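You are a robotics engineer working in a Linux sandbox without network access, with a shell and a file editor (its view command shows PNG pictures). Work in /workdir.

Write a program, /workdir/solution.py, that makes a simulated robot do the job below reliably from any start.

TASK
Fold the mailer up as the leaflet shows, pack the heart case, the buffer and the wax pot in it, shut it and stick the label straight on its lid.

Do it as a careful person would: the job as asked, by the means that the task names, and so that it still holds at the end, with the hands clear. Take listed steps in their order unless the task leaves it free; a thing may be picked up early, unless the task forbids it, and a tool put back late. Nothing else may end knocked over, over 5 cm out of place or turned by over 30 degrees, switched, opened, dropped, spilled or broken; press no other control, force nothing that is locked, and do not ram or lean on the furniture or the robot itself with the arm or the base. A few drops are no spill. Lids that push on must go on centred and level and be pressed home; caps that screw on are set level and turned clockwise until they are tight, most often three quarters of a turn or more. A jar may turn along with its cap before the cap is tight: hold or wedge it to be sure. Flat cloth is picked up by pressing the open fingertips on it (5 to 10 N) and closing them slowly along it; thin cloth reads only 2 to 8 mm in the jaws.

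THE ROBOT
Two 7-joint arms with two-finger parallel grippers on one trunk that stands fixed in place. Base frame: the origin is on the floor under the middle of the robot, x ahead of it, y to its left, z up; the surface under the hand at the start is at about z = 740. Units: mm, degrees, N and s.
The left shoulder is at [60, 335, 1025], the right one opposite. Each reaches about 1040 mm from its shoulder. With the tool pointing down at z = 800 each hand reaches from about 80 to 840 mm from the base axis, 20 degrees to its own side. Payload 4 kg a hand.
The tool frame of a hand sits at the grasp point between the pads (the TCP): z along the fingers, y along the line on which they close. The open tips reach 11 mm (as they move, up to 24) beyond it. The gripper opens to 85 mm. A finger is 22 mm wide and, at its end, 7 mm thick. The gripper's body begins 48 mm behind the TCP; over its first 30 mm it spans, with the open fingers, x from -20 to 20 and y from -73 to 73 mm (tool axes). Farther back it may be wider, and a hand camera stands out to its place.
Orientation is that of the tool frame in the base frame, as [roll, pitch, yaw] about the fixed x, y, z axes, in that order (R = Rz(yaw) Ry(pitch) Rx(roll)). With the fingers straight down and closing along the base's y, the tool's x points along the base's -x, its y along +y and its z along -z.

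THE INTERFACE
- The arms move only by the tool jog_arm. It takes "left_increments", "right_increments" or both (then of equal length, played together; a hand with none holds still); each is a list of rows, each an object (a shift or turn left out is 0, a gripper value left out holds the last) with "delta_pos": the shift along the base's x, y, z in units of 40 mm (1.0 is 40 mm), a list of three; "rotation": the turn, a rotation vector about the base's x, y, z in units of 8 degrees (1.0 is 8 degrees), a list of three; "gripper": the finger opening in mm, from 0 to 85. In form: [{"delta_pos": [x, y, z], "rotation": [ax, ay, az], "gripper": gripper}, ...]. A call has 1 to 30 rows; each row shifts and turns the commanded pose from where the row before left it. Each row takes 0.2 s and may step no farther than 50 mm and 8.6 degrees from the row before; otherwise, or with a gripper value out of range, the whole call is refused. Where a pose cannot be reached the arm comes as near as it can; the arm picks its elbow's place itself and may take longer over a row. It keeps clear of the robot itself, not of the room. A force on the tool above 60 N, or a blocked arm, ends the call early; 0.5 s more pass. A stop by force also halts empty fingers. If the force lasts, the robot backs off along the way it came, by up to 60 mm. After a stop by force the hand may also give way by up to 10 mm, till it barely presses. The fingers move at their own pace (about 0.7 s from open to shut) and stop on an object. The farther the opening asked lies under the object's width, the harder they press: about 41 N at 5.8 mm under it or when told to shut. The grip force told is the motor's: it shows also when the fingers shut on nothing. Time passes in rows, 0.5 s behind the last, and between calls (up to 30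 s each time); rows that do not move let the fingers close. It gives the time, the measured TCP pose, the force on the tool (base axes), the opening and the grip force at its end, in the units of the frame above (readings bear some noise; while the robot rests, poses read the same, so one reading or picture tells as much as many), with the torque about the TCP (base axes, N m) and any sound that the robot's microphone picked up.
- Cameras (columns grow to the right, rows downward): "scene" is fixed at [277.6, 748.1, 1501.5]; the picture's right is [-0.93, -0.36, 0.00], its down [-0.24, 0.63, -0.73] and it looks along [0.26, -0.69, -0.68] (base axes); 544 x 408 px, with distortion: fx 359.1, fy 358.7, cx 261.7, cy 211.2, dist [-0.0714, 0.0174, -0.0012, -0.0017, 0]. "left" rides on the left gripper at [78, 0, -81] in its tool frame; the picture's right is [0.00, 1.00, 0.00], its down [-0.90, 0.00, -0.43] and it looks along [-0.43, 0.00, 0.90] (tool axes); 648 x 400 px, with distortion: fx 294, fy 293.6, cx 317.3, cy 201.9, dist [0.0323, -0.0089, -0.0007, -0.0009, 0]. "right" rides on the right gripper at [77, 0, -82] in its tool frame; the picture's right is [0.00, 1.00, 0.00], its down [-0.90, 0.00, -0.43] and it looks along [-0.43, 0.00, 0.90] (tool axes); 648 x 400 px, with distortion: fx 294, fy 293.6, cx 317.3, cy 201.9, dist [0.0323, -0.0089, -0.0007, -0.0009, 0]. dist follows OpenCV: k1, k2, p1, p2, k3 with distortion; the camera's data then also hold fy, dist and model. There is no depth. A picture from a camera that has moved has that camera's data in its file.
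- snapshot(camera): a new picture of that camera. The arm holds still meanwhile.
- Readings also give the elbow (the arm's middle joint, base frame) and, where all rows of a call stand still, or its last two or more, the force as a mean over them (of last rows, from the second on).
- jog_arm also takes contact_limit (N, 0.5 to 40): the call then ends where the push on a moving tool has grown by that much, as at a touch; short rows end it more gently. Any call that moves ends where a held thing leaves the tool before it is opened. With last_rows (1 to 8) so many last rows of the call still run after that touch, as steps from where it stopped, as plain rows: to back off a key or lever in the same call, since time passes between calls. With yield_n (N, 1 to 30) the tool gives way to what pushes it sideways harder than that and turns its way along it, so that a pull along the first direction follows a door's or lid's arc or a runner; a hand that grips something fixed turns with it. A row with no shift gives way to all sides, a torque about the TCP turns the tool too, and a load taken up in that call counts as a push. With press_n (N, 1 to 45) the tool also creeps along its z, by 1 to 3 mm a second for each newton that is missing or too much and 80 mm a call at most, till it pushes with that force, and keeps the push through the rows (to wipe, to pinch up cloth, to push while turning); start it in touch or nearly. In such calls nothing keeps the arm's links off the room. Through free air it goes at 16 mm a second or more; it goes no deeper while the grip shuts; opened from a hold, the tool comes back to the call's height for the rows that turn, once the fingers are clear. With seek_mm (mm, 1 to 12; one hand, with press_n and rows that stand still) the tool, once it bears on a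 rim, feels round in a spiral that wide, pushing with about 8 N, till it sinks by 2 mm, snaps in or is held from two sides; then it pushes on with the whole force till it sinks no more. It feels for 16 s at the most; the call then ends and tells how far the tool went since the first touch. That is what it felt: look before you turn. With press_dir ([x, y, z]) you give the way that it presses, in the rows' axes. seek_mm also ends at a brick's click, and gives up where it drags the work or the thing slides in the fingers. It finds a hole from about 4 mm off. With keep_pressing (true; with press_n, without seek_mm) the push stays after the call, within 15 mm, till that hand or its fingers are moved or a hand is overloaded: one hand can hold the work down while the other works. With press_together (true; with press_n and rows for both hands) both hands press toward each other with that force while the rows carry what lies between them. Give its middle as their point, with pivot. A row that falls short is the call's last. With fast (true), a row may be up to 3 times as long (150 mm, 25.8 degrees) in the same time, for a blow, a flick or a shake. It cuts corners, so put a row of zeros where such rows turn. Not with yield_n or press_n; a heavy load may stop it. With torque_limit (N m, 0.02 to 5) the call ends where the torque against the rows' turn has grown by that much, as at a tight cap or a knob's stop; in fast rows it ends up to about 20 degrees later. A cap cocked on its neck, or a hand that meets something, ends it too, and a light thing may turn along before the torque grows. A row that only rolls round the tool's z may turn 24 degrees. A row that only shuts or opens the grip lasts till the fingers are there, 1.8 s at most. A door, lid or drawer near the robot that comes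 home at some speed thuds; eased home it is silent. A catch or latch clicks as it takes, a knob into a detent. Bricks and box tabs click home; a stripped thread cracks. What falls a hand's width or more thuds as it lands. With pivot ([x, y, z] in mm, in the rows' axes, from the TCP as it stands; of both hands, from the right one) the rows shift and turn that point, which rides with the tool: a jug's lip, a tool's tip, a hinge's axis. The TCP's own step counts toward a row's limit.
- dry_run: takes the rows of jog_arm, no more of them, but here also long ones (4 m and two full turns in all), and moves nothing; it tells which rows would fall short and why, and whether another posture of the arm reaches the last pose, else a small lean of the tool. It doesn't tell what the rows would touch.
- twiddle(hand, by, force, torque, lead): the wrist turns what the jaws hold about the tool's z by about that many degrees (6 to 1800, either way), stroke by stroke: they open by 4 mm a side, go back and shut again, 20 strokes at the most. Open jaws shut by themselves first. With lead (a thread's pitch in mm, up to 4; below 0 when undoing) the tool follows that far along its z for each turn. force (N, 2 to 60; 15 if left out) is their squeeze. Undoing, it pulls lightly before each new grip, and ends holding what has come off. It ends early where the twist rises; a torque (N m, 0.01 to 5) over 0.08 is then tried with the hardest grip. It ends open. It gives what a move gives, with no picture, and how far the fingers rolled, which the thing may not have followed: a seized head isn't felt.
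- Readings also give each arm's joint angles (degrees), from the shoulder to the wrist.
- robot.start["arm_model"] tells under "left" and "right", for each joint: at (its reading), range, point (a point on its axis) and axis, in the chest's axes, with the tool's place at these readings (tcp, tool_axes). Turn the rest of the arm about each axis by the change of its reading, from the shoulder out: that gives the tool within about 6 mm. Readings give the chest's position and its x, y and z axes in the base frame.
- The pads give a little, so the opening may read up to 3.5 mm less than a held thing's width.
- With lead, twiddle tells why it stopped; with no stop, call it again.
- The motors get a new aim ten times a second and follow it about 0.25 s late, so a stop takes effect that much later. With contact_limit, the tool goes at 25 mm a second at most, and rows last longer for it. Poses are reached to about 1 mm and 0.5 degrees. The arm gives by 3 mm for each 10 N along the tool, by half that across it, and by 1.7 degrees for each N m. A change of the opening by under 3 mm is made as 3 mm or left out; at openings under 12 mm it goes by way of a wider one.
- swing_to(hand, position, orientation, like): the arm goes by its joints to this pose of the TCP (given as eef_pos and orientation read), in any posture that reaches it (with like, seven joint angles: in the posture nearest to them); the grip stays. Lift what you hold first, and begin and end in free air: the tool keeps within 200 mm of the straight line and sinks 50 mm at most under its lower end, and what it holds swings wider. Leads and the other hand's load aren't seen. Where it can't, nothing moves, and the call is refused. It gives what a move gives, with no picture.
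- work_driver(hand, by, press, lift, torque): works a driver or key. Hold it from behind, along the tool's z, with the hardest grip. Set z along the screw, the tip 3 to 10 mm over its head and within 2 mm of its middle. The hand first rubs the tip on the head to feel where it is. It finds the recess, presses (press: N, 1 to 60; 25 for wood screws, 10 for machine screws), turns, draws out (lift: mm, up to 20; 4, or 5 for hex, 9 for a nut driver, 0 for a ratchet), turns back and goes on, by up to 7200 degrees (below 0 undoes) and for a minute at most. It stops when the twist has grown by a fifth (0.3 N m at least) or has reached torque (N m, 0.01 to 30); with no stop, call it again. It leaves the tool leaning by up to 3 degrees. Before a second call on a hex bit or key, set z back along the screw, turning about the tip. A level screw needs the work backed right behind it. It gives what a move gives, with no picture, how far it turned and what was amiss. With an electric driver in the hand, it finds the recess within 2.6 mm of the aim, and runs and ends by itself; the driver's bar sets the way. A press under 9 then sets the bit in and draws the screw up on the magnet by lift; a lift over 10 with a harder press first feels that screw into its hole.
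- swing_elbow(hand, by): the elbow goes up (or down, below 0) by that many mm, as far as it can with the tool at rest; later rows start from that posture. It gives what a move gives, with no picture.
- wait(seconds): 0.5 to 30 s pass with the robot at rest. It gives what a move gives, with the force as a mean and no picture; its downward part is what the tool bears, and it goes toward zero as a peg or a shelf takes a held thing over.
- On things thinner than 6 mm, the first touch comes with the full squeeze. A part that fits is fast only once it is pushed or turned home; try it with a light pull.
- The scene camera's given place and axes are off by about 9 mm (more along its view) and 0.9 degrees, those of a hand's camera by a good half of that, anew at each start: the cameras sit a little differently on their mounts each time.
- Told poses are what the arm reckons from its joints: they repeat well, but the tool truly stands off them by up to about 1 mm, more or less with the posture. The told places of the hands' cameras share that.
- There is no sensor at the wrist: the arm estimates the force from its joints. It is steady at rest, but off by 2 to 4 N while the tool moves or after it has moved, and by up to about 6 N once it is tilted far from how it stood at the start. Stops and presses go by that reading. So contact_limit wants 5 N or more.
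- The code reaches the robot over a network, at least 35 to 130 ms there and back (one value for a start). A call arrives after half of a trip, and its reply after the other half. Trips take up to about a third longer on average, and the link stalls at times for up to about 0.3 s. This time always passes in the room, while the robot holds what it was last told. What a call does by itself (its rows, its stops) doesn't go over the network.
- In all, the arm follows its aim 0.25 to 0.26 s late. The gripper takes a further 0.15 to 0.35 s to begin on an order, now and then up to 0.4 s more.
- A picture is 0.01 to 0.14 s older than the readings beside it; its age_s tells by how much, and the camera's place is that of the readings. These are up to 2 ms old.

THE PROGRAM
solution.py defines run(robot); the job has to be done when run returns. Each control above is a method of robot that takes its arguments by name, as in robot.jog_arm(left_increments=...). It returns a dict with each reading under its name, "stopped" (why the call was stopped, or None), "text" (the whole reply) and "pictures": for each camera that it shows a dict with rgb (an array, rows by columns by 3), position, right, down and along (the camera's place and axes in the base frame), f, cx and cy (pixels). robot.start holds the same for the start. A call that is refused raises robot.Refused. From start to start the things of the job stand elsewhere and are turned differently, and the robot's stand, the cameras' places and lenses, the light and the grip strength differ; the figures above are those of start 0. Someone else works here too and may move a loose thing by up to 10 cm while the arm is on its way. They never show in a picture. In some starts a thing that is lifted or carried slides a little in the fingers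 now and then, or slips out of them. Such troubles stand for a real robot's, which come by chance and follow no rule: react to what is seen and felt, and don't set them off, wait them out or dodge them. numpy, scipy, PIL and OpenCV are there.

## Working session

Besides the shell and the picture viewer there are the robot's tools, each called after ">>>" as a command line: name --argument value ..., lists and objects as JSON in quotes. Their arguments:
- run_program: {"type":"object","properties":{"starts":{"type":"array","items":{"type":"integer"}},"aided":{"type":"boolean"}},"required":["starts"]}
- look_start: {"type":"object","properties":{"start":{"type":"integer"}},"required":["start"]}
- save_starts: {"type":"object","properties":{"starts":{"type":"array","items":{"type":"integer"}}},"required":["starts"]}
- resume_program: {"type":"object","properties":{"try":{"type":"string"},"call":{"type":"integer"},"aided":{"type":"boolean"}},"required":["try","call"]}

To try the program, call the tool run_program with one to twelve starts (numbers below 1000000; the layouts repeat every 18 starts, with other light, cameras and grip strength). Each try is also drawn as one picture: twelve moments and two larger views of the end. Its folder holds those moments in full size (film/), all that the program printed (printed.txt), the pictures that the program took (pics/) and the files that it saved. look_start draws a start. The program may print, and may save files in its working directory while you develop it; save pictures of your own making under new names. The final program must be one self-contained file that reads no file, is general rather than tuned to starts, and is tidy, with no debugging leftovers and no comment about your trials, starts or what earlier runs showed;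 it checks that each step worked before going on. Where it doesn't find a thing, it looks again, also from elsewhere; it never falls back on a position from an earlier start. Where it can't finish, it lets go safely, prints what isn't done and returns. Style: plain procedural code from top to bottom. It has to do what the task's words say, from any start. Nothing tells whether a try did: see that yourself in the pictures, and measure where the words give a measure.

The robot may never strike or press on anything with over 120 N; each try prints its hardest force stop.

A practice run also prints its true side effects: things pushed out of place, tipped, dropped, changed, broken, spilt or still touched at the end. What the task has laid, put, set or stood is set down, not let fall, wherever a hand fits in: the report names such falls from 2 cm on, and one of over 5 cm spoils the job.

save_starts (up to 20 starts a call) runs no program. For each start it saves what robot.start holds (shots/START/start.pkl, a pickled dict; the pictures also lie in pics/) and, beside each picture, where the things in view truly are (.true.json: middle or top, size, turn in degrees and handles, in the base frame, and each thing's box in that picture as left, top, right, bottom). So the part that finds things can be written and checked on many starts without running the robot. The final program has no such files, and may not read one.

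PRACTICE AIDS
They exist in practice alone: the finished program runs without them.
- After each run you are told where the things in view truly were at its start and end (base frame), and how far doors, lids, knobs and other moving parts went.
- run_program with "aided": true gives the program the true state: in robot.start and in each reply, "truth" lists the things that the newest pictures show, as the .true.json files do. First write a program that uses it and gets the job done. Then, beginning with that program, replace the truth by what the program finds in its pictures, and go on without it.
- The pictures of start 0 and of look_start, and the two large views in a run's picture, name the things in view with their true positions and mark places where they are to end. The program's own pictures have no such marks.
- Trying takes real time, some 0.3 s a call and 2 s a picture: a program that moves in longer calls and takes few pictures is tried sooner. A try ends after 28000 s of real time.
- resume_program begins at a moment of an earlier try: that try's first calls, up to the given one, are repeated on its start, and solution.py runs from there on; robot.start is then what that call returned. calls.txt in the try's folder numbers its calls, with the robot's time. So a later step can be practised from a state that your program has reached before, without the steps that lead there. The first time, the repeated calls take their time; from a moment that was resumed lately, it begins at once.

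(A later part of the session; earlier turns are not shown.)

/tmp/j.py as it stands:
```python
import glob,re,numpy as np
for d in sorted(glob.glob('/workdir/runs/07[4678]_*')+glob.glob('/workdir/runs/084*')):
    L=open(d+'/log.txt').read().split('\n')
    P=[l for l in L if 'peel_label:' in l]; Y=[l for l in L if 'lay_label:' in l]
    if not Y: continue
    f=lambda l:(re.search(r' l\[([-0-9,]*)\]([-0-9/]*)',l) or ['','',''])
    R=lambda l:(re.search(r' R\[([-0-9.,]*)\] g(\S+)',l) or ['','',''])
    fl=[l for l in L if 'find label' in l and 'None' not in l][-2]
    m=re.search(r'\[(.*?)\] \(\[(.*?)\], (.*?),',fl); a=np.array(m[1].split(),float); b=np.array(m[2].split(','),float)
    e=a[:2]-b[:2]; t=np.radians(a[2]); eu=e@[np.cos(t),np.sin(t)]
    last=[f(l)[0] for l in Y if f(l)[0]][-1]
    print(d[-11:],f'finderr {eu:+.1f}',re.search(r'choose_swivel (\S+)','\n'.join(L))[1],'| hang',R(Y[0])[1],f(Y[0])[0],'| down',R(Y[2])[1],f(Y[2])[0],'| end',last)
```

```bash
cd /workdir && cat src/30_fold.py src/35_plan.py src/40_pack.py src/50_shut.py
```

```text
# ---------------------------------------------------------------- folding the walls

HOLD = rx(10) * rz(-90)
PIN = lean(45, 0, 180)
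OVER_FRONT = at(-62, -60, 210, HOLD, 85)


def rolled(pose, angle, edge=149):
    """A pose tipped with the mailer about one of its side edges."""
    return turned(pose, np.array([0, -edge * np.sign(angle), 0]), rx(angle))


def front_grip(roll=0):
    return rolled(at(-59, -30, 42, HOLD), roll)


def back_grip(angle, roll=0, g=0, out=0):
    pose = at(114 + out * sin(15), 80 + out * cos(15), CARD / 2, lean(90, 15, 180), g=0)
    return jaws(rolled(turned(pose, np.array([59, 0, CARD / 2]), ry(-angle)), roll), g)


def holds_card(hand):
    return 1.5 < opening(hand) < 6


def crease_front_wall():
    """The left hand pins the floor; the right one lifts the wall's edge and folds it far over."""
    g, y = 50, 28.5
    move(left=at(35, 43, -12, PIN), right=at(-152, 0, 0, rz(-5), g), step=9)
    move(right=at(-135, y, 0, rz(-5), g, y), step=4)
    under = rz(5) * rx(10)
    move(right=[at(-140, -y, 0, rz(-5) * rx(10), g, -y), at(-134, -y, 0.3, under, g, -y)], turn=3)
    arc = [at(u, 0, w, g=g) for u, w in [(-100, 48), (-70, 58), (-48, 56), (-30, 47), (-17, 33), (-14, 27)]]
    move(right=[at(-131, -y, 14, under, g, -y), at(-120, -y, 30, under, g, -y)] + arc, step=14)
    pause(20)
    move(right=[at(-48, 0, 56, g=54), at(-90, 0, 65, g=54)], step=20)


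def raise_front_wall():
    """Fold up the front wall and take hold of it; False if the blank has to be sought anew."""
    move(at(40, 150, 210, lean(20, 0, 150)), at(-150, -10, 150, g=85))
    swing("left", at(45, 120, 200, lean(30, 0, 180)), [0, 45, -15, 90, 10, 50, -30])
    if not refit("right", BLANK):
        return False
    move([at(45, 45, 110, PIN), at(45, 42, 16, PIN)], [at(-155, 0, 100, g=50), at(-155, 0, 12, g=50)])
    in_place = refit("left", BLANK, tolerance=99)
    if in_place:
        crease_front_wall()
    move([at(45, 50, 45, PIN), at(45, 130, 120, PIN)], [at(-90, -10, 110, g=54), OVER_FRONT])
    return in_place and take_front_wall()


def take_front_wall():
    if not refit("right", FLOOR + BACK, [FRONT_UP]):
        return False
    move(right=[at(-62, -40, 100, HOLD, 72), at(-62, -30, 44, HOLD, 72)], step=35)
    move(right=front_grip(), hold=3)
    if holds_card("right"):
        return True
    move(right=[at(-62, -30, 44, HOLD, 72), OVER_FRONT], hold=2)
    return False


def take_back_wall(place):
    """The right hand slides the blank to its place and tips it, so that the left one can grip the back wall."""
    for _ in range(5):
        move(right=shifted(front_grip(), (0, 0, 2)))
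        S.frame = place
        move(right=[shifted(front_grip(), (0, 0, 2)), front_grip()], step=20, turn=5)
        move(left=back_grip(0, 17, 36, 86), right=front_grip(17), turn=6)
        move(left=back_grip(0, 17, 36), step=30)
        grip("left", 0)
        if holds_card("left") and holds_card("right"):
            return
        grip("left", 36)
        move(left=back_grip(0, 17, 36, 86))
        move(right=front_grip(5))
        grip("right", 44)
        move(right=[backed(aim("right"), 65), OVER_FRONT])
        if not take_front_wall():
            seek_mailer(-1, FLOOR + BACK, [FRONT_UP])
            move(right=OVER_FRONT)
            if not take_front_wall():
                break
    raise Trouble("the back wall does not come into the fingers")


def raise_back_wall():
    """Both hands lower the blank again while the left one folds up the back wall, which it keeps."""
    way = [(15, 17), (30, 16), (45, 13), (60, 9), (75, 4), (90, 0)]
    move(left=[back_grip(*stage) for stage in way], right=[front_grip(roll) for _, roll in way], turn=6)
    move(left=shifted(aim("left"), (0, 0, -4)))
    grip("right", 44)
    move(right=[backed(aim("right"), 65), at(-30, -130, 190, lean(15, 0, 20, -1), 85)])
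    refit("right", FLOOR, [FRONT_UP, BACK_UP], tolerance=6)


def ear_pose(side, end, angle, out=0):
    """The fingertips behind an ear (end -1 is the front) that is folded by this angle.

    At a back ear the hand swings forward, away from the wing above it.
    """
    swung = np.interp(angle, [0, 50, 90, 160], [0, 25, 25, 0]) * (end > 0)
    gap = 11 * abs(cos(angle - swung)) + 4.5 * sin(angle - swung) + CARD / 2 + out
    return at(end * (59 - 43 * sin(angle) + gap * cos(angle)), side * (95 + 43 * cos(angle) + gap * sin(angle)),
              16, lean(50, -swung, 0, side))


def fold_ears(side):
    hand, slant = HAND[side], lean(50, 0, 0, side)
    for end in (-1, 1):
        behind = ear_pose(side, end, 0, 22 if end > 0 else 34)
        move(**{hand: [shifted(behind, (0, side * 47, 34)), behind]})
        fold = [ear_pose(side, end, a) for a in (10, 30, 50, 70, 90, 110, 130, 145, 160)]
        move(**{hand: fold}, step=14, hold=12)
        ease = [ear_pose(side, end, a, 3) for a in (130, 100, 70)]
        move(**{hand: ease + [at(end * 20, side * 182, 50, slant)]}, step=30)


def wall_turn(side, tilt, pitch=18):
    """The hands' attitude at a side wall; the left one looks away from the right one's camera."""
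    return ry(-pitch) * lean(tilt, 0, 180) if side > 0 else lean(tilt, 0, 0, -1)


def wall_pose(side, rise, roll, tilt, g):
    """The outer finger on the inner wall, with the outer wall risen and both top creases rolled."""
    top = np.array([98 + 75 * cos(rise) + 7 * cos(rise + roll), CARD / 2 + 75 * sin(rise) + 7 * sin(rise + roll)])
    angle = rise + 2 * roll
    v, w = top + (42 * cos(angle) + 5 * sin(angle), 42 * sin(angle) - 5 * cos(angle))
    return at(-12, side * v, w, wall_turn(side, tilt, 18 * rise / 90), g, g / 2 + 3.5)


def astride_pose(side, tilt, g, w=72, squeeze=0):
    """The fingers astride the wall's top, the outer one flat against its outside."""
    position, rotation, _ = at(-23.7 if side > 0 else -12, side * 99.35, w, wall_turn(side, tilt), g, -g / 2)
    return position + rotation.apply([0, 0, 38]), rotation, max(6, g - squeeze)


def double_side_wall(side):
    """While the other hand tips the mailer, get under the outer wall; raise it and roll the inner one in."""
    hand, other = HAND[side], HAND[-side]
    hold = aim(other)
    tipped = rolled(hold, 13, 99.5) if side > 0 else rolled(hold, -10)
    low = wall_turn(side, 53, 0)
    outside = [at(-12, side * 280, 55, low), at(-12, side * 275, 32 if side > 0 else 16, low)]
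    move(**{hand: outside, other: [hold, tipped]})
    move(**{hand: at(-12, side * 228, 30 if side > 0 else 16, low)}, step=30)
    move(**{hand: wall_pose(side, 20, 0, 53, 0), other: hold}, turn=4)
    way = [(32, 1, 53, 0), (45, 2, 52, 0), (60, 4, 50, 0), (75, 6, 45, 0), (90, 8, 40, 0)]
    move(**{hand: [wall_pose(side, *stage) for stage in way]}, step=20)
    way = [(14, 36, 12), (20, 32, 24), (26, 29, 36), (32, 26, 48), (38, 23, 58), (45, 20, 62)]
    move(**{hand: [wall_pose(side, 90, *stage) for stage in way]}, step=20)
    move(**{hand: [wall_pose(side, 90, *stage) for stage in [(51, 15, 59), (56, 9, 55), (62, 3, 48)]]}, step=20)
    move(**{hand: [astride_pose(side, -4, 45, 76), astride_pose(side, -10, 41, 74), astride_pose(side, -15, 37)]})
    for tilt, g in [(-12, 31), (-9, 25), (-6, 19), (-3, 14), (0, 9.7)]:
        move(**{hand: astride_pose(side, tilt, g, squeeze=4)})
    return opening(hand) > 8


def latch_side_wall(side):
    """Press the doubled wall down with the palm, pinching and easing it in turn.

    After both tabs have clicked it is eased once more, which seats them fully.
    """
    def pose(w, g):
        return jaws(at(-12, side * 94.5, w, wall_turn(side, 0), 6), g)

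    again = [(-20, 14), (-20, 6), (6, 6), (8.5, 12)]
    for depth, g in [(-5, 6), (3, 12), (5, 6), (6, 11), (8, 6), (8.5, 12)] + 3 * again:
        latched = S.clicks > 1
        move(**{HAND[side]: pose((0.5 if side > 0 else -9.5) - depth, g)}, step=5, hold=2 * (depth > 0))
        if latched and g > 6 and depth > 0:
            break
    if S.clicks < 2:
        raise Trouble(f"the tabs of the {HAND[side]} wall have not clicked home")
    grip(HAND[side], 20)
    move(**{HAND[side]: pose(40, 20)}, step=20)


def fold_side_wall(side):
    hand, other, S.clicks = HAND[side], HAND[-side], 0
    for _ in range(3):
        if double_side_wall(side):
            return latch_side_wall(side)
        grip(hand, 60)
        move(**{hand: [backed(aim(hand), 110), at(-12, side * 280, 150, wall_turn(side, 53, 0))]})
        grip(other, 18)
        grip(other, 0)
    raise Trouble(f"the {hand} wall does not come into the fingers")


def level_wall_tops():
    """Both hands let go of the side walls and press their tops level."""
    def pose(side, w, g=0):
        return at(-12, side * 94, w + 3 * (side > 0), wall_turn(side, 0), g)

    move(jaws(aim("left"), 20), jaws(aim("right"), 20), hold=1)
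    move(pose(1, 88, 20), pose(-1, 88, 20))
    move(pose(1, 86), pose(-1, 86), hold=2)
    move(*([pose(side, w) for w in (70, 70, 70, 90)] for side in (1, -1)), step=8)


def change_sides():
    """The right hand holds the finished wall, and the left one lets go of the back wall."""
    grip("right", 0)
    move(left=shifted(aim("left"), (0, 0, 4)))
    grip("left", 36)
    move(left=[backed(aim("left"), 95), at(30, 210, 100, lean(65, 0, 180)), at(-20, 210, 90, lean(50, 0, 270)),
               at(-60, 195, 65, lean(50))])


def fold_walls(place):
    take_back_wall(place)
    raise_back_wall()
    fold_ears(-1)
    fold_side_wall(-1)
    change_sides()
    fold_ears(1)
    move(left=[at(0, 230, 90, lean(53, 0, 270)), at(-12, 280, 60, lean(53, 0, 180))])
    fold_side_wall(1)
    level_wall_tops()


# ---------------------------------------------------------------- making room

# Rectangles (u0, u1, v0, v1) in the mailer's frame.
FLAT = [(-60, 60, -253, 253), (-134, 134, -150, 150), (134, 249, -153, 153), (249, 317, -82, 82)]
SLIDING = FLAT[:1] + [(-62, 134, -150, 150)] + FLAT[2:]
RIGHT_HAND_LOW = [(-190, 125, -300, 0), (0, 150, -250, 0), (-110, 50, -440, 0)]
LEFT_HAND_LOW = [(35, 90, 0, 250)]
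TOO_NEAR_TO_GRIP = [(-170, 185, -277, 277)]
FEEDER = np.array([(u, v, 0) for u in np.linspace(-46, 94, 8) for v in np.linspace(-58, 58, 7)])
THINGS = ("heart case", "buffer", "wax pot")
RADIUS = {"heart case": 50, "wax pot": 25, "buffer": 40}


def gap_to(points, zones, frame):
    """How far base points (x, y) lie outside the rectangles of a frame."""
    dx, dy = np.moveaxis(np.subtract(points, frame[:2]), -1, 0)
    u, v = dx * cos(frame[2]) + dy * sin(frame[2]), dy * cos(frame[2]) - dx * sin(frame[2])
    return np.min([np.max([u0 - u, u - u1, v0 - v, v - v1], axis=0) for u0, u1, v0, v1 in zones], axis=0)


def gap_to_slide(points, place):
    """How far base points stay from the blank while it is slid to a place."""
    return np.min([gap_to(points, SLIDING, frame) for frame in np.linspace(S.frame, place, 5)[1:]], axis=0)


def reach_margin(hand, poses, frame):
    """By how much the wrist stays within the arm's reach at these poses."""
    wrists = placed([backed(pose, 310)[0] for pose in poses], frame)
    distance = np.linalg.norm(wrists - SHOULDER[hand], axis=1)
    return min(distance.min() - 243, 735 - distance.max())


def to_things(points, name, where):
    """How far base points lie from the middles of the other things on the table."""
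    others = [where[other][:2] for other in THINGS if other != name and other in where]
    return KDTree(others + [SHOULDER["right"][:2]]).query(points)[0]


def room(name, points, where, place=None):
    """The margin by which a thing at these points can be gripped and is clear of the folding."""
    distance = np.linalg.norm(np.subtract(points, SHOULDER["left"][:2]), axis=-1)
    margins = [690 - distance, distance - 290, gap_to(points, TOO_NEAR_TO_GRIP, place or S.frame),
               to_things(points, name, where) - 92, S.clutter.query(points)[0] - 48]
    if place:
        margins += [gap_to_slide(points, place) - RADIUS[name] - 5,
                    gap_to(points, LEFT_HAND_LOW, place) - RADIUS[name]]
    return np.min(margins, axis=0)


def choose_place():
    """Where to fold the mailer: within both arms' reach, and clear of the label feeder.

    The blank goes no nearer to the leaflet behind it, and only a little towards the table's edge.
    """
    left, right = ([ear_pose(side, -1, 0, 22), wing_pose(side, 178), wall_pose(side, 0, 0, 53, 0)] for side in (1, -1))
    left += [back_grip(0, 17, 36, 86), vee_pose(0, 55, 44, 30)]
    feeder = placed(FEEDER, S.where["label"])[:, :2]
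    x0, y0, _ = S.frame
    farthest = placed(TUCK, S.frame)[:, 0].max()

    def cost(place):
        reach = min(reach_margin("left", left, place), reach_margin("right", right, place))
        clear = min(gap_to(feeder, RIGHT_HAND_LOW, place).min(), gap_to_slide(feeder, place).min())
        beyond = placed(TUCK, place)[:, 0].max() - farthest
        lacks = np.maximum(0, [22 - reach, 10 - clear, beyond - 5])
        wishes = np.maximum(0, [45 - reach, 30 - clear, abs(place[2] - 3) * 2])
        in_the_way = sum(room(name, S.where[name][:2], S.where, place) < 0 for name in THINGS)
        return 20 * lacks.sum() + wishes.sum() + 25 * in_the_way + 0.3 * np.hypot(place[0] - x0, place[1] - y0)

    return min(((x0 + dx, y, angle) for dx in range(-45, 16, 15) for y in range(-100, 161, 13)
                for angle in (-4, 0, 4, 8, 12)), key=cost)


def free_spots(name, where, place=None):
    """Spots with room for a thing and a straight way to them: the nearest, and some farther ahead.

    Each comes with a cost, which grows with the way and with what the spot lacks.
    """
    start = np.array(where[name][:2])
    spots = start + np.mgrid[-216:217:12, -96:277:12].reshape(2, -1).T
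    ways = np.linspace(start, spots, 7)
    to_card = gap_to(ways, FLAT if place else [(-60, 60, -100, 100)], S.frame)
    to_clutter = S.clutter.query(ways, distance_upper_bound=60)[0]
    lacks = [12 - room(name, spots, where, place), min(S.near_edge, start[0]) - spots[:, 0]]
    for wanted, gaps in [(85, to_things(ways, name, where)), (RADIUS[name], to_card), (RADIUS[name], to_clutter)]:
        lacks.append(min(wanted, gaps[0, 0]) - gaps.min(axis=0))
    lack = 10 * np.maximum(0, lacks).sum(axis=0)
    choice = [np.argmin(lack + np.linalg.norm(spots - start - (ahead, 0), axis=1)) for ahead in (0, 70, 140)]
    return [(spots[k], 40 + lack[k] + np.linalg.norm(spots[k] - start)) for k in choice]


def plan_room(names, where, place):
    """The cheapest way to give these things room by drawing them aside: its cost and its moves."""
    margins = np.array([room(name, where[name][:2], where, place) for name in names])
    plans = [(np.sum((200 - 20 * margins)[margins < 0]), [])]
    for name in names if plans[0][0] else ():
        for spot, cost in free_spots(name, where, place):
            rest, moves = plan_room([other for other in names if other != name], {**where, name: spot}, place)
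            plans.append((cost + rest, [(name, spot)] + moves))
    return min(plans, key=lambda plan: plan[0])


def polar(point, side=1):
    """The distance and the bearing of a base point from a shoulder."""
    dx, dy = np.subtract(point[:2], SHOULDER[HAND[side]][:2])
    return np.hypot(dx, dy), np.degrees(np.arctan2(dy, dx))


def over(point, w, turn, g=0):
    """A pose over a base point, with a turn about the base's axes."""
    return to_frame(to_base(at(*point[:2], w, turn, g), BASE), S.frame)


def reaching(point, w, g=0, side=1, roll=90):
    """A hand over a base point; it leans towards its shoulder if the point lies far away."""
    distance, bearing = polar(point, side)
    return over(point, w, rz(bearing) * ry(-np.interp(distance, [350, 800], [0, 35])) * rz(roll * side), g)


def look_closely(name, side=1, roll=90):
    """Bring a hand over a thing and find it anew, until it lies where it was expected."""
    for _ in range(4):
        expected = S.where[name]
        move(**{HAND[side]: backed(reaching(expected, SOLID[name][:, 2].max(), 85, side, roll), 130)})
        S.where[name] = find(look(HAND[side]), name) or seek(side, name)
        if np.linalg.norm(np.subtract(S.where[name], expected)[:2]) < 25:
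            return
    raise Trouble(f"the {name} does not lie still")


def draw_aside(name, spot):
    """Press the shut fingers on a thing and draw it over the table to a spot."""
    height, start = SOLID[name][:, 2].max(), S.where[name]
    move(left=[reaching(start, height + 25), reaching(start, height + 8)], hold=1)
    move(left=[reaching(start, height - 5), reaching(spot, height - 5), reaching(spot, height + 8)], step=12)
    S.where[name] = (*spot, start[2])
    look_closely(name)


def clear_table(place):
    """Draw aside the things that are in the way or too hard to grip."""
    for _ in range(7):
        _, moves = plan_room(THINGS, S.where, place)
        if not moves:
            return
        name, spot = moves[0]
        expected = S.where[name]
        look_closely(name)
        if np.linalg.norm(np.subtract(S.where[name], expected)[:2]) < 15:
            draw_aside(name, spot)


def fold_mailer():
    for _ in range(4):
        survey()
        S.near_edge = S.frame[0] - 90
        place = choose_place()
        clear_table(place)
        if raise_front_wall():
            return fold_walls(place)
    raise Trouble("the front wall does not stand up")


# ---------------------------------------------------------------- packing

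# width in the fingers, angle of the hand to the thing, tilt of the hand as it grips
GRIP = {"heart case": (56, 0, 6), "buffer": (70, 90, 0), "wax pot": (50, None, 19)}
# the hand's lean to the right, which keeps it off the side walls, and the way of its fingertips into the box
STOW = {"heart case": (-20, [(-5, -35, 108), (4, -47, 75), (4, -47, 18.5)]),
        "buffer": (15, [(-26, 25, 105), (-26, 29, 70), (-26, 29, 16)]),
        "wax pot": (10, [(0, 25, 115), (20, 28, 90), (27, 28, 14.5)])}
LANE = 265  # things are carried along this v, round the upright lid
WING_LANE = 70  # the wings come down beyond this v
PARKED = at(-20, -250, 200, lean(30, 0, 20, -1), 14)


def grip_angle(name):
    """The angle, in the mailer's frame, at which the left hand grips a thing."""
    distance, bearing = polar(S.where[name])
    least = bearing + 15
    if name == "wax pot":
        return least + np.interp(distance, [380, 480], [80, 10]) - S.frame[2]
    return least + (S.where[name][2] + GRIP[name][1] - least) % 180 - S.frame[2]


def holds(name):
    return abs(opening("left") - GRIP[name][0]) < 3


def grip_pose(name, w, g):
    """The left hand over a thing, in the attitude to grip it."""
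    width, _, tilt = GRIP[name]
    u, v, _ = local((*S.where[name][:2], TABLE), S.frame)
    return jaws(at(u, v, w + 11 * sin(tilt), rz(grip_angle(name)) * ry(-tilt), width), g)


def pick_up(name):
    """Grip a thing on the table; False if it has gone from under the hand."""
    width = GRIP[name][0]
    wide = min(85, width + 22)
    look_closely(name)
    if room(name, S.where[name][:2], S.where) < -12:
        draw_aside(name, free_spots(name, S.where)[0][0])
    move(left=grip_pose(name, 70, wide))
    expected, S.where[name] = grip_pose(name, 70, wide), find(look("left"), name) or S.where[name]
    shift, turn = difference(expected, grip_pose(name, 70, wide))
    if np.linalg.norm(shift) > 15 or np.linalg.norm(turn) > 15:
        return False
    move(left=[grip_pose(name, 30, wide), grip_pose(name, 5, wide)], step=25)
    if held_up("left") < 3.5:
        grip("left", width - 6)
        if holds(name):
            return True
        grip("left", wide)
    move(left=grip_pose(name, 70, wide))
    return False


def carry(name, path, step=45):
    move(left=[jaws(pose, GRIP[name][0] - 6) for pose in path], step=step, loaded=True)
    if not holds(name):
        raise Trouble(f"the {name} has slipped out")


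def stow(name):
    """Carry the gripped thing low round the upright lid and set it down in the box.

    If the way is blocked, the thing is put back where it lay.  False if it was not set down in the box.
    """
    width, _, tilt = GRIP[name]
    slant, way = STOW[name]
    level = ry(-tilt)
    gripped = aim("left")
    lifted = shifted(gripped, (0, 0, 28))
    aside = shifted(lifted, (0, max(0, LANE - lifted[0][1]), 0))
    halfway = at(aside[0][0] / 2, (aside[0][1] + LANE) / 2, 38, rz(grip_angle(name) / 2) * level, width)
    low = [lifted, aside, halfway, at(-15, LANE, 42, level, width)]
    high = [at(-15, 200, 118, level, width), at(-15, 0, 118, level, width)]
    down = [at(*point, rx(slant) * level, width) for point in way]
    done = [gripped]
    try:
        for path in (low, high):
            carry(name, path)
            done += path
        if not refit("left", [BOX], [LID_UP], tolerance=2.5):
            seek_mailer(-1, [BOX], [LID_UP])
            raise Trouble("the box has been moved")
        carry(name, down[:-1])
        done += down[:-1]
        carry(name, down[-1:], 15)
    except Trouble:
        if holds(name):
            carry(name, [shifted(aim("left"), (0, 0, 15))] + done[::-1])
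            grip("left", width + 14)
        else:
            S.where[name] = (*S.aim["left"][0][:2], 0)
        move(left=shifted(aim("left"), (0, 0, 145 - aim("left")[0][2])))
        return False
    grip("left", width + 5)
    move(left=[jaws(pose, width + 5) for pose in down[1::-1] + high[1:]], step=30)
    return True


def packed():
    """The things that show in the box, each with the points (u, v) of its top."""
    move(left=at(8, 0, 135, ry(-7), 85))
    refit("left", [BOX], [LID_UP], tolerance=1.5)
    picture = look("left")
    grid = np.mgrid[-52:56, -86:87, 19:20].reshape(3, -1).T
    pixels = project(picture, placed(grid, S.frame)).reshape(108, 173, 2)
    tops = {}
    for name in THINGS:
        patches = cv2.connectedComponents(sample(np.uint8(colour_masks(picture, name)[-1]), pixels))[1].ravel()
        sizes = np.bincount(patches, minlength=2)[1:]
        if sizes.max() > 700:
            tops[name] = grid[patches == sizes.argmax() + 1, :2]
    return tops


def steady_pose(w):
    """One finger on top of the right wall."""
    return at(-15, -97, w, lean(35, 0, 0, -1), 14, 7)


def steady_box(others):
    move(right=steady_pose(115))
    refit("right", [BOX], others, tolerance=3)
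    move(right=steady_pose(82))
    move(right=steady_pose(63), step=6)


def draw_off_wall(top):
    """While the box is held, press on a thing and draw it off the side wall where a wing has to pass."""
    u, v = np.mean([top.min(axis=0), top.max(axis=0)], axis=0)
    end = v - np.sign(v) * (abs(top[:, 1]).max() - WING_LANE + 5)
    turn = rx(27 * np.sign(v)) * ry(-np.interp(u, [-10, 30], [0, 20]))
    move(left=[at(u - 10, v / 2, 110, turn), at(u, v, 60, turn), at(u, v, 29, turn)])
    steady_box([LID_UP])
    move(left=[at(u, v, 16, turn), at(u, end, 16, turn), at(u, end, 29, turn)], step=6)
    move([at(u, end, 60, turn), at(u - 10, end / 2, 110, turn)], [steady_pose(115), PARKED])


def over_box():
    u, v, _ = aim("left")[0]
    return u < 45 and v < 170


def pack():
    high = at(-30, 200, 320, rz(140), 85)
    move([backed(aim("left"), 30), high], [backed(aim("right"), 30), PARKED])
    swing("left", at(-30, LANE, 320, rz(90), 85), [0, 15, -20, 90, 5, 75, 80])
    for name in THINGS:
        for _ in range(6):
            if over_box() or aim("left")[0][2] > 300:
                move(left=at(-15, LANE, 140, rz(80), 85))
            if pick_up(name) and (stow(name) or over_box() and name in packed()):
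                break
        else:
            raise Trouble(f"the {name} could not be packed")
        del S.where[name]
    for _ in range(4):
        tops = packed()
        if len(tops) < len(THINGS):
            raise Trouble(f"the box does not show the {' or the '.join(set(THINGS) - set(tops))}")
        top = max(tops.values(), key=lambda points: abs(points[:, 1]).max())
        if abs(top[:, 1]).max() <= WING_LANE:
            return
        draw_off_wall(top)
    raise Trouble("the things leave no room for the wings")


# ---------------------------------------------------------------- shutting the lid

HINGE = np.array([59, 0, 76.35])
LID = 114


def corner_pose(side, g=0, out=0):
    """The fingers on a top corner of the upright lid."""
    return at(59, side * (58 + out * 0.707), 173 + out * 0.707, lean(45, 0, 270 if side > 0 else 90, side), g)


def wing_pose(side, angle, out=0):
    gap = 11 * abs(cos(angle)) + 3 * sin(angle) + CARD / 2 + out
    return at(59 - 45 * sin(angle) + gap * cos(angle), side * (87 + 45 * cos(angle) + gap * sin(angle)), 136,
              lean(65, -angle / 15, 180 * (side > 0), side))


def fold_wing(side):
    hand, slant = HAND[side], lean(65, 0, 180 * (side > 0), side)
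    move(**{hand: [at(20, side * 195, 150, slant), at(90, side * 190, 140, slant), wing_pose(side, 0, 12)]})
    move(**{hand: [wing_pose(side, a) for a in (10, 30, 50, 70, 90, 110, 130, 145, 160, 170, 178)]}, step=14)
    pause(4)
    move(**{hand: [wing_pose(side, a, 4) for a in (150, 120, 90)] + [at(0, side * 160, 150, slant)]}, step=30)


def take_corner(side):
    hand = HAND[side]
    move(**{hand: [corner_pose(side, 36, 90), corner_pose(side, 36)]})
    grip(hand, 0)


def fold_wings():
    """Each wing is folded flat against the lid while the other hand holds the lid."""
    ready = at(-50, 170, 180, lean(40, 0, 180))
    move([at(-40, 120, 170, lean(20, 0, 90)), ready], at(-20, -170, 210, lean(30, 0, 45, -1), 36))
    swing("left", ready, [-9, 32, -10, 111, -48, 50, 36])
    take_corner(-1)
    fold_wing(1)
    move(left=at(10, 170, 220, lean(55, 0, 225), 36))
    take_corner(1)
    grip("right", 30)
    move(right=[corner_pose(-1, 30, 90), at(10, -190, 200, lean(55, 0, 45, -1))])
    fold_wing(-1)


def tuck_grip(angle, g=0, out=0):
    pose = at(59, 58 + out * sin(70), HINGE[2] + LID + 50 + out * cos(70), lean(70, 0, 270), g)
    return turned(turned(pose, HINGE + (0, 0, LID), ry(-angle)), HINGE, ry(angle / 20))


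def vee_pose(lid, tuck, g=None, out=0):
    """One finger on the tuck flap and the other behind the lid, at these two fold angles."""
    angle = lid + tuck
    gap = CARD / 2 + out + 7 * max(0, cos(angle))
    u = 59 - LID * sin(lid) - 36 * sin(angle) + gap * cos(angle)
    w = HINGE[2] + LID * cos(lid) + 36 * cos(angle) + gap * sin(angle)
    if g is None:
        g = 59 - (w - HINGE[2]) * sin(lid) / cos(lid) + CARD / 2 / cos(lid) - u
    return at(u, 0, w, rz(90), g, g / 2)


def lid_pose(angle, radius, g, tilt=0):
    """The rear finger on the lid, this far from its hinge."""
    return at(*HINGE + ry(-angle).apply([CARD / 2, 0, radius]), ry(-tilt) * rz(90), g, -g / 2)


def crease_tuck_flap():
    steady_box([WINGS_IN])
    grip("left", 24)
    move(left=[corner_pose(1, 24, 60), tuck_grip(0, 30, 50), tuck_grip(0, 30)])
    grip("left", 0)
    move(left=[tuck_grip(a) for a in (16, 32, 48, 64, 80, 94)], hold=10)
    move(left=[tuck_grip(a) for a in (80, 66, 52)])
    grip("left", 24)
    move(left=[tuck_grip(52, 24, 55), at(0, 110, 270, lean(35, 0, 150), 40), at(10, 20, 270, lean(8, 0, 95), 44),
               vee_pose(0, 55, 44, 30)])


def tuck_in():
    """Bring the lid down with the flap bent under it, so that the flap enters behind the front wall."""
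    way = [(0, 60, 44), (5, 75, 44), (9, 90, 42), (14, 100), (25, 105), (37, 111), (46, 116)]
    move(left=[vee_pose(*stage) for stage in way], step=14)
    move(left=[turned(vee_pose(46, 116), HINGE, ry(-a)) for a in (7, 14, 20)])
    for stage in [(68, 74, 48, 15), (74, 78, 52, 8)]:
        move(left=lid_pose(*stage), step=10)
    move(right=[steady_pose(90), shifted(steady_pose(110), (0, -40, 0))], step=20)
    move(left=[lid_pose(80, 82, 52), lid_pose(86, 85, 50)], step=6)


def press_lid_home():
    for angle in (96, 102):
        move(left=lid_pose(angle, 85, 50), step=5)
        pause(3)
        if held_up("left") < 85 * sin(angle - 90):
            move(left=lid_pose(76, 85, 50), step=10)
            return
    raise Trouble("the lid does not go down")


def lid_is_shut():
    """From the right, a raised lid would hide the table beyond the left wall."""
    move(left=at(20, 150, 200, lean(30, 0, 150), 85))
    move(right=at(-10, -120, 190, lean(15, 0, 20, -1), 85))
    if not refit("right", [BOX], [CUT_EDGE]):
        return False
    picture = look("right")
    beyond = placed([(u, 112, TOP) for u in range(-55, 0, 5)], S.frame)
    return is_card(sample(picture["rgb"], project(picture, beyond)[None])).mean() < 0.3


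def shut_lid():
    fold_wings()
    crease_tuck_flap()
    tuck_in()
    press_lid_home()
    if not lid_is_shut():
        raise Trouble("the lid has not stayed shut")
```

```bash
cd /workdir && cat dev/tail.py; python /tmp/j.py; for r in runs/092*; do echo $r; grep -E "choose_swivel|label_slide |lay_label:|label_slide:" $r/log.txt | cut -c1-170 | head -6; done
```

```text
# ================= development aids (not part of the final program)
import pickle, sys, time, base64
np.set_printoptions(suppress=True, linewidth=200)
D = SimpleNamespace(n=0, T={}, moved=[], was={}, seen=[], k=0, log=open('log.txt', 'w'))
def say(*a):
    print(*a, file=D.log, flush=True)
def note(r):
    for t in r.get('truth', []) or []:
        o = D.T.get(t['name'])
        if o and t['name'] in SOLID and (np.linalg.norm(np.subtract(o['centre'], t['centre'])) > 2.5 or abs(o['yaw'] - t['yaw']) > 2): D.moved.append(f"{t['name'][0]}{np.round(local(t['centre'], S.frame)).astype(int).tolist()}{t['yaw'] - S.frame[2]:.0f}/{t['tilt']}".replace(' ', ''))
        D.T[t['name']] = t
    D.seen = [t['name'] for t in r.get('truth', []) or []]
def truth_frame(name='mailer'):
    t = D.T[name]; return (t['centre'][0], t['centre'][1], (t['yaw'] + 270) % 360 - 180)
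def line(kind, who, r):
    s = f"#{D.n} t{r['time_s']:.0f} {who}:"
    for h in HANDS:
        g = r[h + '_opening']; R = Rotation.from_euler('xyz', r[h + '_orientation'], degrees=True)
        tip = local(np.array(r[h + '_eef_pos']) + R.apply([0, 0, np.sqrt(57**2 - (g / 2 - 6)**2) - 32.7]), S.frame)
        new = f" {h[0].upper()}{np.round(tip, 1).tolist()} g{g:.1f} F{np.round(rz(-S.frame[2]).apply(r[h + '_wrist_force'])).astype(int).tolist()}"
        now = np.r_[r[h + '_eef_pos'], g, np.array(r[h + '_wrist_force']) / 3]
        if np.abs(now - D.was.get(h, 0)).max() > 1: s += new; D.was[h] = now
    gp = clearance(MODEL, r); s = s.replace(', ', ',') + (' gap%.0f/%.0f' % gp) * int(min(gp) < 25)
    if 'mailer' in D.T:
        m = D.T['mailer']; short = lambda n: ''.join(w[0] for w in n.split()[1:]) if n != 'mailer lid' else 'lid'
        s += f" |{np.array(m['centre']).astype(int).tolist()}{m['yaw'] + 90:.0f}/{m.get('tilt')} ".replace(', ', ',') + ' '.join(f"{short(n)}={D.T[n]['now']:.0f}" for n in sorted(D.seen) if 'now' in D.T[n] and abs(D.T[n]['now'] - D.was.get(n, 0)) > 1.5)
        D.was.update({n: D.T[n]['now'] for n in D.seen if 'now' in D.T[n] and abs(D.T[n]['now'] - D.was.get(n, 0)) > 1.5})
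    say(s, *D.moved); D.moved = []
    say('   J', *[str(np.round(r[h + '_joint angles']).astype(int).tolist()).replace(' ', '') + str(np.round(r[h + '_elbow']).astype(int).tolist()).replace(' ', '') for h in HANDS])
    extra = [l for l in r['text'].split('\n') if l and 'joints allow' not in l and not l.startswith(('left_', 'right_', 'chest', 'time_s', 'stops so'))]
    if extra: say('   !!', ' | '.join(extra)[:300])
class Spy:
    def __init__(self, robot): self.robot = robot; self.start = robot.start; self.Refused = robot.Refused; note(robot.start)
    def __getattr__(self, name):
        def call(**kw):
            f = sys._getframe(1)
            while f.f_code.co_name in ('move', 'grip', 'pause', 'swing', 'look'): f = f.f_back
            r = getattr(self.robot, name)(**kw); D.n += 1; note(r)
            if name == 'snapshot':
                pic = dict(r['pictures'][kw['camera']]); pic['truth'] = r.get('truth'); pic['hand'] = kw['camera']; pic['who'] = f.f_code.co_name; pic['frame'] = S.frame; pic['mount'] = S.mount
                pic['reading'] = {k: v for k, v in S.reading.items() if k not in ('pictures', 'truth')}
                pickle.dump(pic, open(f'pic{D.n:03d}.pkl', 'wb')); say(f'#{D.n} pic', kw['camera'], f.f_code.co_name)
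            elif name != 'dry_run': line(name, f.f_code.co_name, r)
            return r
        return call
def mark(tag):
    d = {k: v for k, v in vars(S).items() if k not in ('robot', 'reading', 'aim')}
    d['aim'] = {h: (p, r.as_quat(), g) for h, (p, r, g) in S.aim.items()}
    pickle.dump((D.n, d), open(f'mark_{tag}.pkl', 'wb')); say('MARK', tag, D.n)
def restore(robot, blob):
    begin(robot)
    D.n, d = pickle.loads(base64.b64decode(blob)); vars(S).update(d)
    S.aim = {h: (p, Rotation.from_quat(q), g) for h, (p, q, g) in d['aim'].items()}
074_start24 finderr -0.3 0 | hang 15.6,14.1,159.5  l[27,-21,131]-94/62 | down -21.8,13.5,85.9  l[4,-22,86]-89/2 | end  l[2,-23,76]-89/2
074_start25 finderr -1.6 0 | hang 17.0,13.1,159.1  l[27,-21,131]-94/63 | down -21.0,13.7,86.4  l[4,-23,88]-89/1 | end  l[2,-23,77]-89/0
074_start27 finderr -0.5 -10 | hang 15.1,13.3,160.0  l[28,-19,131]-94/62 | down -23.2,13.0,87.2  l[3,-20,86]-89/2 | end  l[4,-20,76]-89/2
074_start29 finderr -1.7 0 | hang 15.5,13.8,159.5  l[26,-21,133]-94/62 | down -22.9,13.5,86.1  l[4,-22,86]-90/2 | end  l[3,-22,76]-90/2
076_start31 finderr +0.3 15 | hang 13.4,15.7,162.3  l[148,-394,183]-63/65 | down -24.2,15.6,88.0  l[1,-22,87]-89/0 | end  l[1,-21,76]-89/2
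076_start33 finderr +0.3 0 | hang 15.4,13.8,159.7  l[27,-19,132]-93/63 | down -21.9,13.4,86.1  l[3,-21,88]-89/1 | end  l[2,-21,76]-89/2
076_start34 finderr -0.7 0 | hang 15.7,15.1,159.3  l[25,-19,133]-95/64 | down -21.9,14.5,85.2  l[2,-21,86]-90/2 | end  l[2,-21,76]-90/2
076_start35 finderr +1.4 0 | hang 14.8,13.6,158.8  l[25,-18,132]-93/63 | down -23.3,13.2,86.0  l[2,-20,89]-89/2 | end  l[1,-20,78]-89/5
076_start38 finderr -0.1 -15 | hang 13.5,14.0,160.7  l[26,-19,131]-94/63 | down -24.5,14.6,87.7  l[1,-19,88]-89/0 | end  l[1,-19,76]-89/2
077_start19 finderr -0.4 5 | hang 14.4,15.7,160.6  l[26,-21,133]-95/63 | down -22.7,15.3,87.6  l[2,-22,88]-89/1 | end  l[2,-22,77]-89/2
077_start21 finderr -0.2 0 | hang 15.4,14.6,159.7  l[31,-19,127]-95/64 | down -22.0,15.0,90.0  l[7,-19,86]-90/2 | end  l[7,-19,76]-90/2
077_start22 finderr -0.5 -15 | hang 14.2,15.1,160.9  l[28,-18,133]-93/62 | down -23.8,14.8,87.3  l[2,-19,88]-88/1 | end  l[2,-19,76]-88/2
077_start28 finderr +1.9 0 | hang 14.9,13.1,159.4  l[24,-20,133]-93/63 | down -22.4,12.8,86.3  l[2,-22,89]-88/3 | end  l[0,-22,77]-88/2
077_start32 finderr -1.4 55 | hang 10.3,19.8,166.6  l[26,-21,128]-93/63 | down -27.8,20.2,94.2  l[5,-21,87]-88/2 | end  l[3,-22,76]-87/2
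077_start36 finderr -0.3 0 | hang 13.8,14.6,158.8  l[26,-21,131]-95/63 | down -23.2,13.8,86.3  l[4,-22,86]-90/2 | end  l[2,-22,76]-90/2
078_start20 finderr +0.8 -15 | hang 13.2,13.1,161.0  l[26,-19,132]-94/63 | down -24.1,13.5,87.5  l[1,-20,88]-89/1 | end  l[2,-19,76]-89/2
078_start26 finderr -0.2 0 | hang 15.4,13.3,158.1  l[26,-19,131]-94/62 | down -22.4,14.6,85.3  l[3,-19,86]-90/2 | end  l[2,-20,76]-90/2
078_start30 finderr +1.0 25 | hang 13.6,16.8,163.2  l[26,-19,134]-95/64 | down -24.7,16.3,89.5  l[2,-20,88]-90/1 | end  l[2,-19,77]-90/2
078_start41 finderr +0.1 0 | hang 17.4,13.7,158.9  l[28,-20,133]-95/63 | down -20.9,14.0,85.3  l[2,-21,87]-91/2 | end  l[2,-21,76]-91/2
078_start47 finderr +1.2 0 | hang 15.0,13.9,159.2  l[23,-18,133]-94/65 | down -22.0,14.6,86.3  l[4,-18,89]-89/3 | end  l[1,-18,76]-89/2
078_start49 finderr +0.1 15 | hang 12.5,15.3,161.8  l[25,-20,132]-93/63 | down -25.4,15.0,87.4  l[1,-22,86]-89/2 | end  l[2,-22,76]-89/2
078_start53 finderr +0.4 0 | hang 15.2,14.2,159.3  l[25,-19,133]-95/64 | down -22.2,13.8,84.7  l[3,-20,86]-90/1 | end  l[2,-20,77]-90/2
078_start58 finderr -0.4 -10 | hang 15.0,14.7,160.2  l[28,-18,131]-94/63 | down -22.2,14.1,87.7  l[4,-19,89]-88/1 | end  l[3,-20,76]-88/2
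84_start109 finderr -1.6 5 | hang 13.5,14.8,159.8  l[29,-20,127]-94/63 | down -24.0,14.7,89.9  l[7,-21,86]-90/2 | end  l[6,-21,77]-90/2
84_start114 finderr -0.4 0 | hang 15.9,14.3,158.7  l[27,-22,131]-95/63 | down -21.7,13.9,85.9  l[4,-23,86]-90/2 | end  l[4,-23,76]-90/2
runs/092_start117
   choose_swivel -10
#229 t479 label_slide: L[59.3,120.5,150.5] g84.7 F[-3,-1,0] R[12.1,13.7,186.0] g0.4 F[1,-1,0] |[459,6,741]-4/0  l[24,-19,157]-94/64
   label_slide 1.3
#231 t481 lay_label: L[8.7,71.2,92.3] g0.0 F[-2,0,-1] R[10.5,14.0,161.8] g0.4 F[3,-1,0] |[459,6,741]-4/0  l[23,-19,133]-94/62
#232 t482 lay_label: L[9.4,74.6,79.3] g0.0 F[-2,-2,13] |[459,6,741]-4/0 
#233 t486 lay_label: R[-26.9,13.7,88.5] g0.4 F[0,-1,1] gap24/164 |[459,6,741]-4/0  l[0,-20,87]-89/0
runs/092_start118
   choose_swivel 0
#203 t418 label_slide: L[60.1,119.6,150.2] g85.3 F[-1,-1,0] R[13.5,14.3,184.2] g0.3 F[-2,3,0] |[486,-47,741]4/0  l[26,-19,154]-94/63
   label_slide 3.6
#205 t420 lay_label: L[9.4,69.9,92.2] g0.0 F[0,-1,1] R[11.3,13.8,161.9] g0.3 F[-2,2,0] |[486,-50,741]4/0  h[6,-43,11]3/0 b[-24,28,11]89/0 w[30,25,11]17/0 l[24,-20,132]-95
#206 t421 lay_label: L[10.4,73.6,79.8] g0.0 F[0,-3,10] |[486,-50,741]4/0 
#207 t425 lay_label: R[-27.4,14.7,88.4] g0.3 F[-2,5,0] |[486,-50,741]4/0  l[1,-20,87]-90/2
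runs/092_start119
   choose_swivel 0
#211 t417 label_slide: L[59.5,120.4,148.9] g85.1 F[0,0,0] R[14.4,13.7,184.7] g0.3 F[0,-1,0] |[524,122,741]8/0  l[24,-20,157]-95/64
   label_slide 1.3
#213 t419 lay_label: L[9.4,71.5,91.0] g0.0 F[0,2,1] R[13.1,14.7,160.3] g0.3 F[-1,-1,-1] |[524,122,741]8/0  l[22,-19,133]-95/63
#214 t420 lay_label: L[9.6,74.6,79.0] g0.0 F[-2,2,14] |[524,122,741]8/0 
#215 t424 lay_label: R[-25.4,14.7,86.2] g0.3 F[1,-2,0] |[524,122,742]8/0  l[1,-20,86]-90/2
runs/092_start120
   choose_swivel 25
#198 t423 label_slide: L[60.6,119.7,150.3] g85.2 F[0,0,-1] R[13.0,18.6,187.0] g0.4 F[2,0,4] |[426,111,741]0/0  l[27,-21,156]-96/63
   label_slide 1.4
#200 t425 lay_label: L[10.2,70.5,92.3] g0.0 F[2,-2,-1] R[11.1,18.3,164.0] g0.4 F[2,1,1] |[426,108,741]0/0  h[5,-40,11]0/0 w[30,28,11]-25/0 l[25,-21,133]-96/63
#201 t426 lay_label: L[10.4,74.2,79.1] g0.0 F[3,-2,14] |[426,108,741]0/0 
#202 t430 lay_label: R[-26.9,18.7,90.5] g0.4 F[0,1,4] |[426,108,742]0/0  l[1,-21,86]-91/2
runs/092_start121
   choose_swivel 15
#204 t420 label_slide: L[59.8,119.6,148.4] g85.2 F[0,-1,1] R[11.4,15.6,187.6] g0.5 F[0,-2,-1] |[454,109,741]-3/0  l[23,-23,160]-96/63
   label_slide -1.0
#206 t422 lay_label: L[8.9,70.0,90.7] g0.0 F[0,-1,0] R[11.5,15.2,161.2] g0.5 F[-1,-2,-1] |[454,104,741]-4/0 llw=99 h[6,-43,11]2/0 b[-23,25,11]89/0 w[30,23,11]-148/0 l[23,
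#207 t424 lay_label: L[9.7,72.6,79.6] g0.0 F[-1,-2,18] |[454,104,741]-4/0 
#208 t429 lay_label: R[-25.8,15.7,88.9] g0.5 F[2,-3,0] |[454,104,742]-4/1  l[-1,-23,88]-91/2
runs/092_start122
   choose_swivel 60
#215 t414 label_slide: L[60.6,121.4,149.6] g85.2 F[1,-1,0] R[9.6,21.6,191.6] g0.5 F[-1,-5,2] |[449,109,741]4/0  l[26,-18,150]-90/67
   label_slide 1.3
#217 t416 lay_label: L[9.7,71.9,91.2] g0.0 F[0,-2,2] R[7.3,21.9,166.7] g0.5 F[1,-5,2] |[449,109,741]4/0  l[26,-18,126]-90/64
#218 t417 lay_label: L[10.5,74.5,79.2] g0.0 F[3,-5,14] |[449,109,741]4/0 
#219 t421 lay_label: R[-31.7,21.3,97.5] g0.5 F[-2,-6,10] |[449,109,741]4/0  l[-7,-22,104]-81/57
runs/092_start123
   choose_swivel 0
#206 t398 label_slide: L[59.5,119.8,149.0] g85.2 F[0,-1,-1] R[14.8,13.1,184.9] g0.4 F[1,-2,0] |[513,-22,741]1/0  l[27,-19,158]-93/62
   label_slide -0.5
#208 t400 lay_label: L[9.8,70.3,90.7] g0.0 F[0,-2,1] R[14.5,12.2,158.6] g0.4 F[2,-1,0] |[513,-27,741]1/0  h[4,-44,11]2/0 b[-22,27,11]-90/0 w[30,25,11]99/0 l[26,-20,132]-9
#209 t401 lay_label: L[9.8,73.3,80.5] g0.0 F[-2,-2,15] |[513,-27,741]1/0 
#210 t405 lay_label: R[-22.6,12.6,86.1] g0.4 F[1,-1,-1] |[513,-27,741]1/0 liw=87 lwt=93 l[2,-20,88]-88/1
runs/092_start124
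   choose_swivel 0
#213 t420 label_slide: L[58.4,120.0,149.7] g85.2 F[0,-2,0] R[13.9,13.7,184.8] g0.4 F[-1,-1,0] |[520,19,741]4/0  l[25,-19,156]-94/63
   label_slide 2.4
#215 t422 lay_label: L[7.9,70.8,91.8] g0.0 F[0,-1,0] R[10.9,13.3,162.0] g0.4 F[-1,-2,0] |[520,16,741]4/0  h[7,-42,11]-176/0 l[22,-19,133]-94/62
#216 t423 lay_label: L[8.1,73.6,80.1] g0.0 F[-3,-2,12] |[520,16,741]4/0 
#217 t427 lay_label: R[-26.4,13.3,88.6] g0.4 F[-1,-1,0] |[520,16,741]4/0  l[1,-20,88]-89/0
runs/092_start125
   choose_swivel 0
#206 t433 label_slide: L[59.6,119.6,149.3] g85.2 F[1,0,1] R[15.6,13.2,183.5] g0.5 F[1,1,-2] |[448,148,741]4/0  l[25,-20,156]-94/64
   label_slide 0.7
#208 t436 lay_label: L[9.1,71.2,91.4] g0.0 F[0,1,-1] R[13.4,13.1,159.4] g0.5 F[2,1,-3] |[448,145,741]4/0  l[24,-20,132]-94/63
#209 t437 lay_label: L[10.0,74.2,79.5] g0.0 F[-1,0,16] |[448,145,741]4/0 
#210 t441 lay_label: R[-24.7,12.6,86.1] g0.5 F[1,0,-2] |[448,145,741]4/0  l[1,-21,88]-89/1
```

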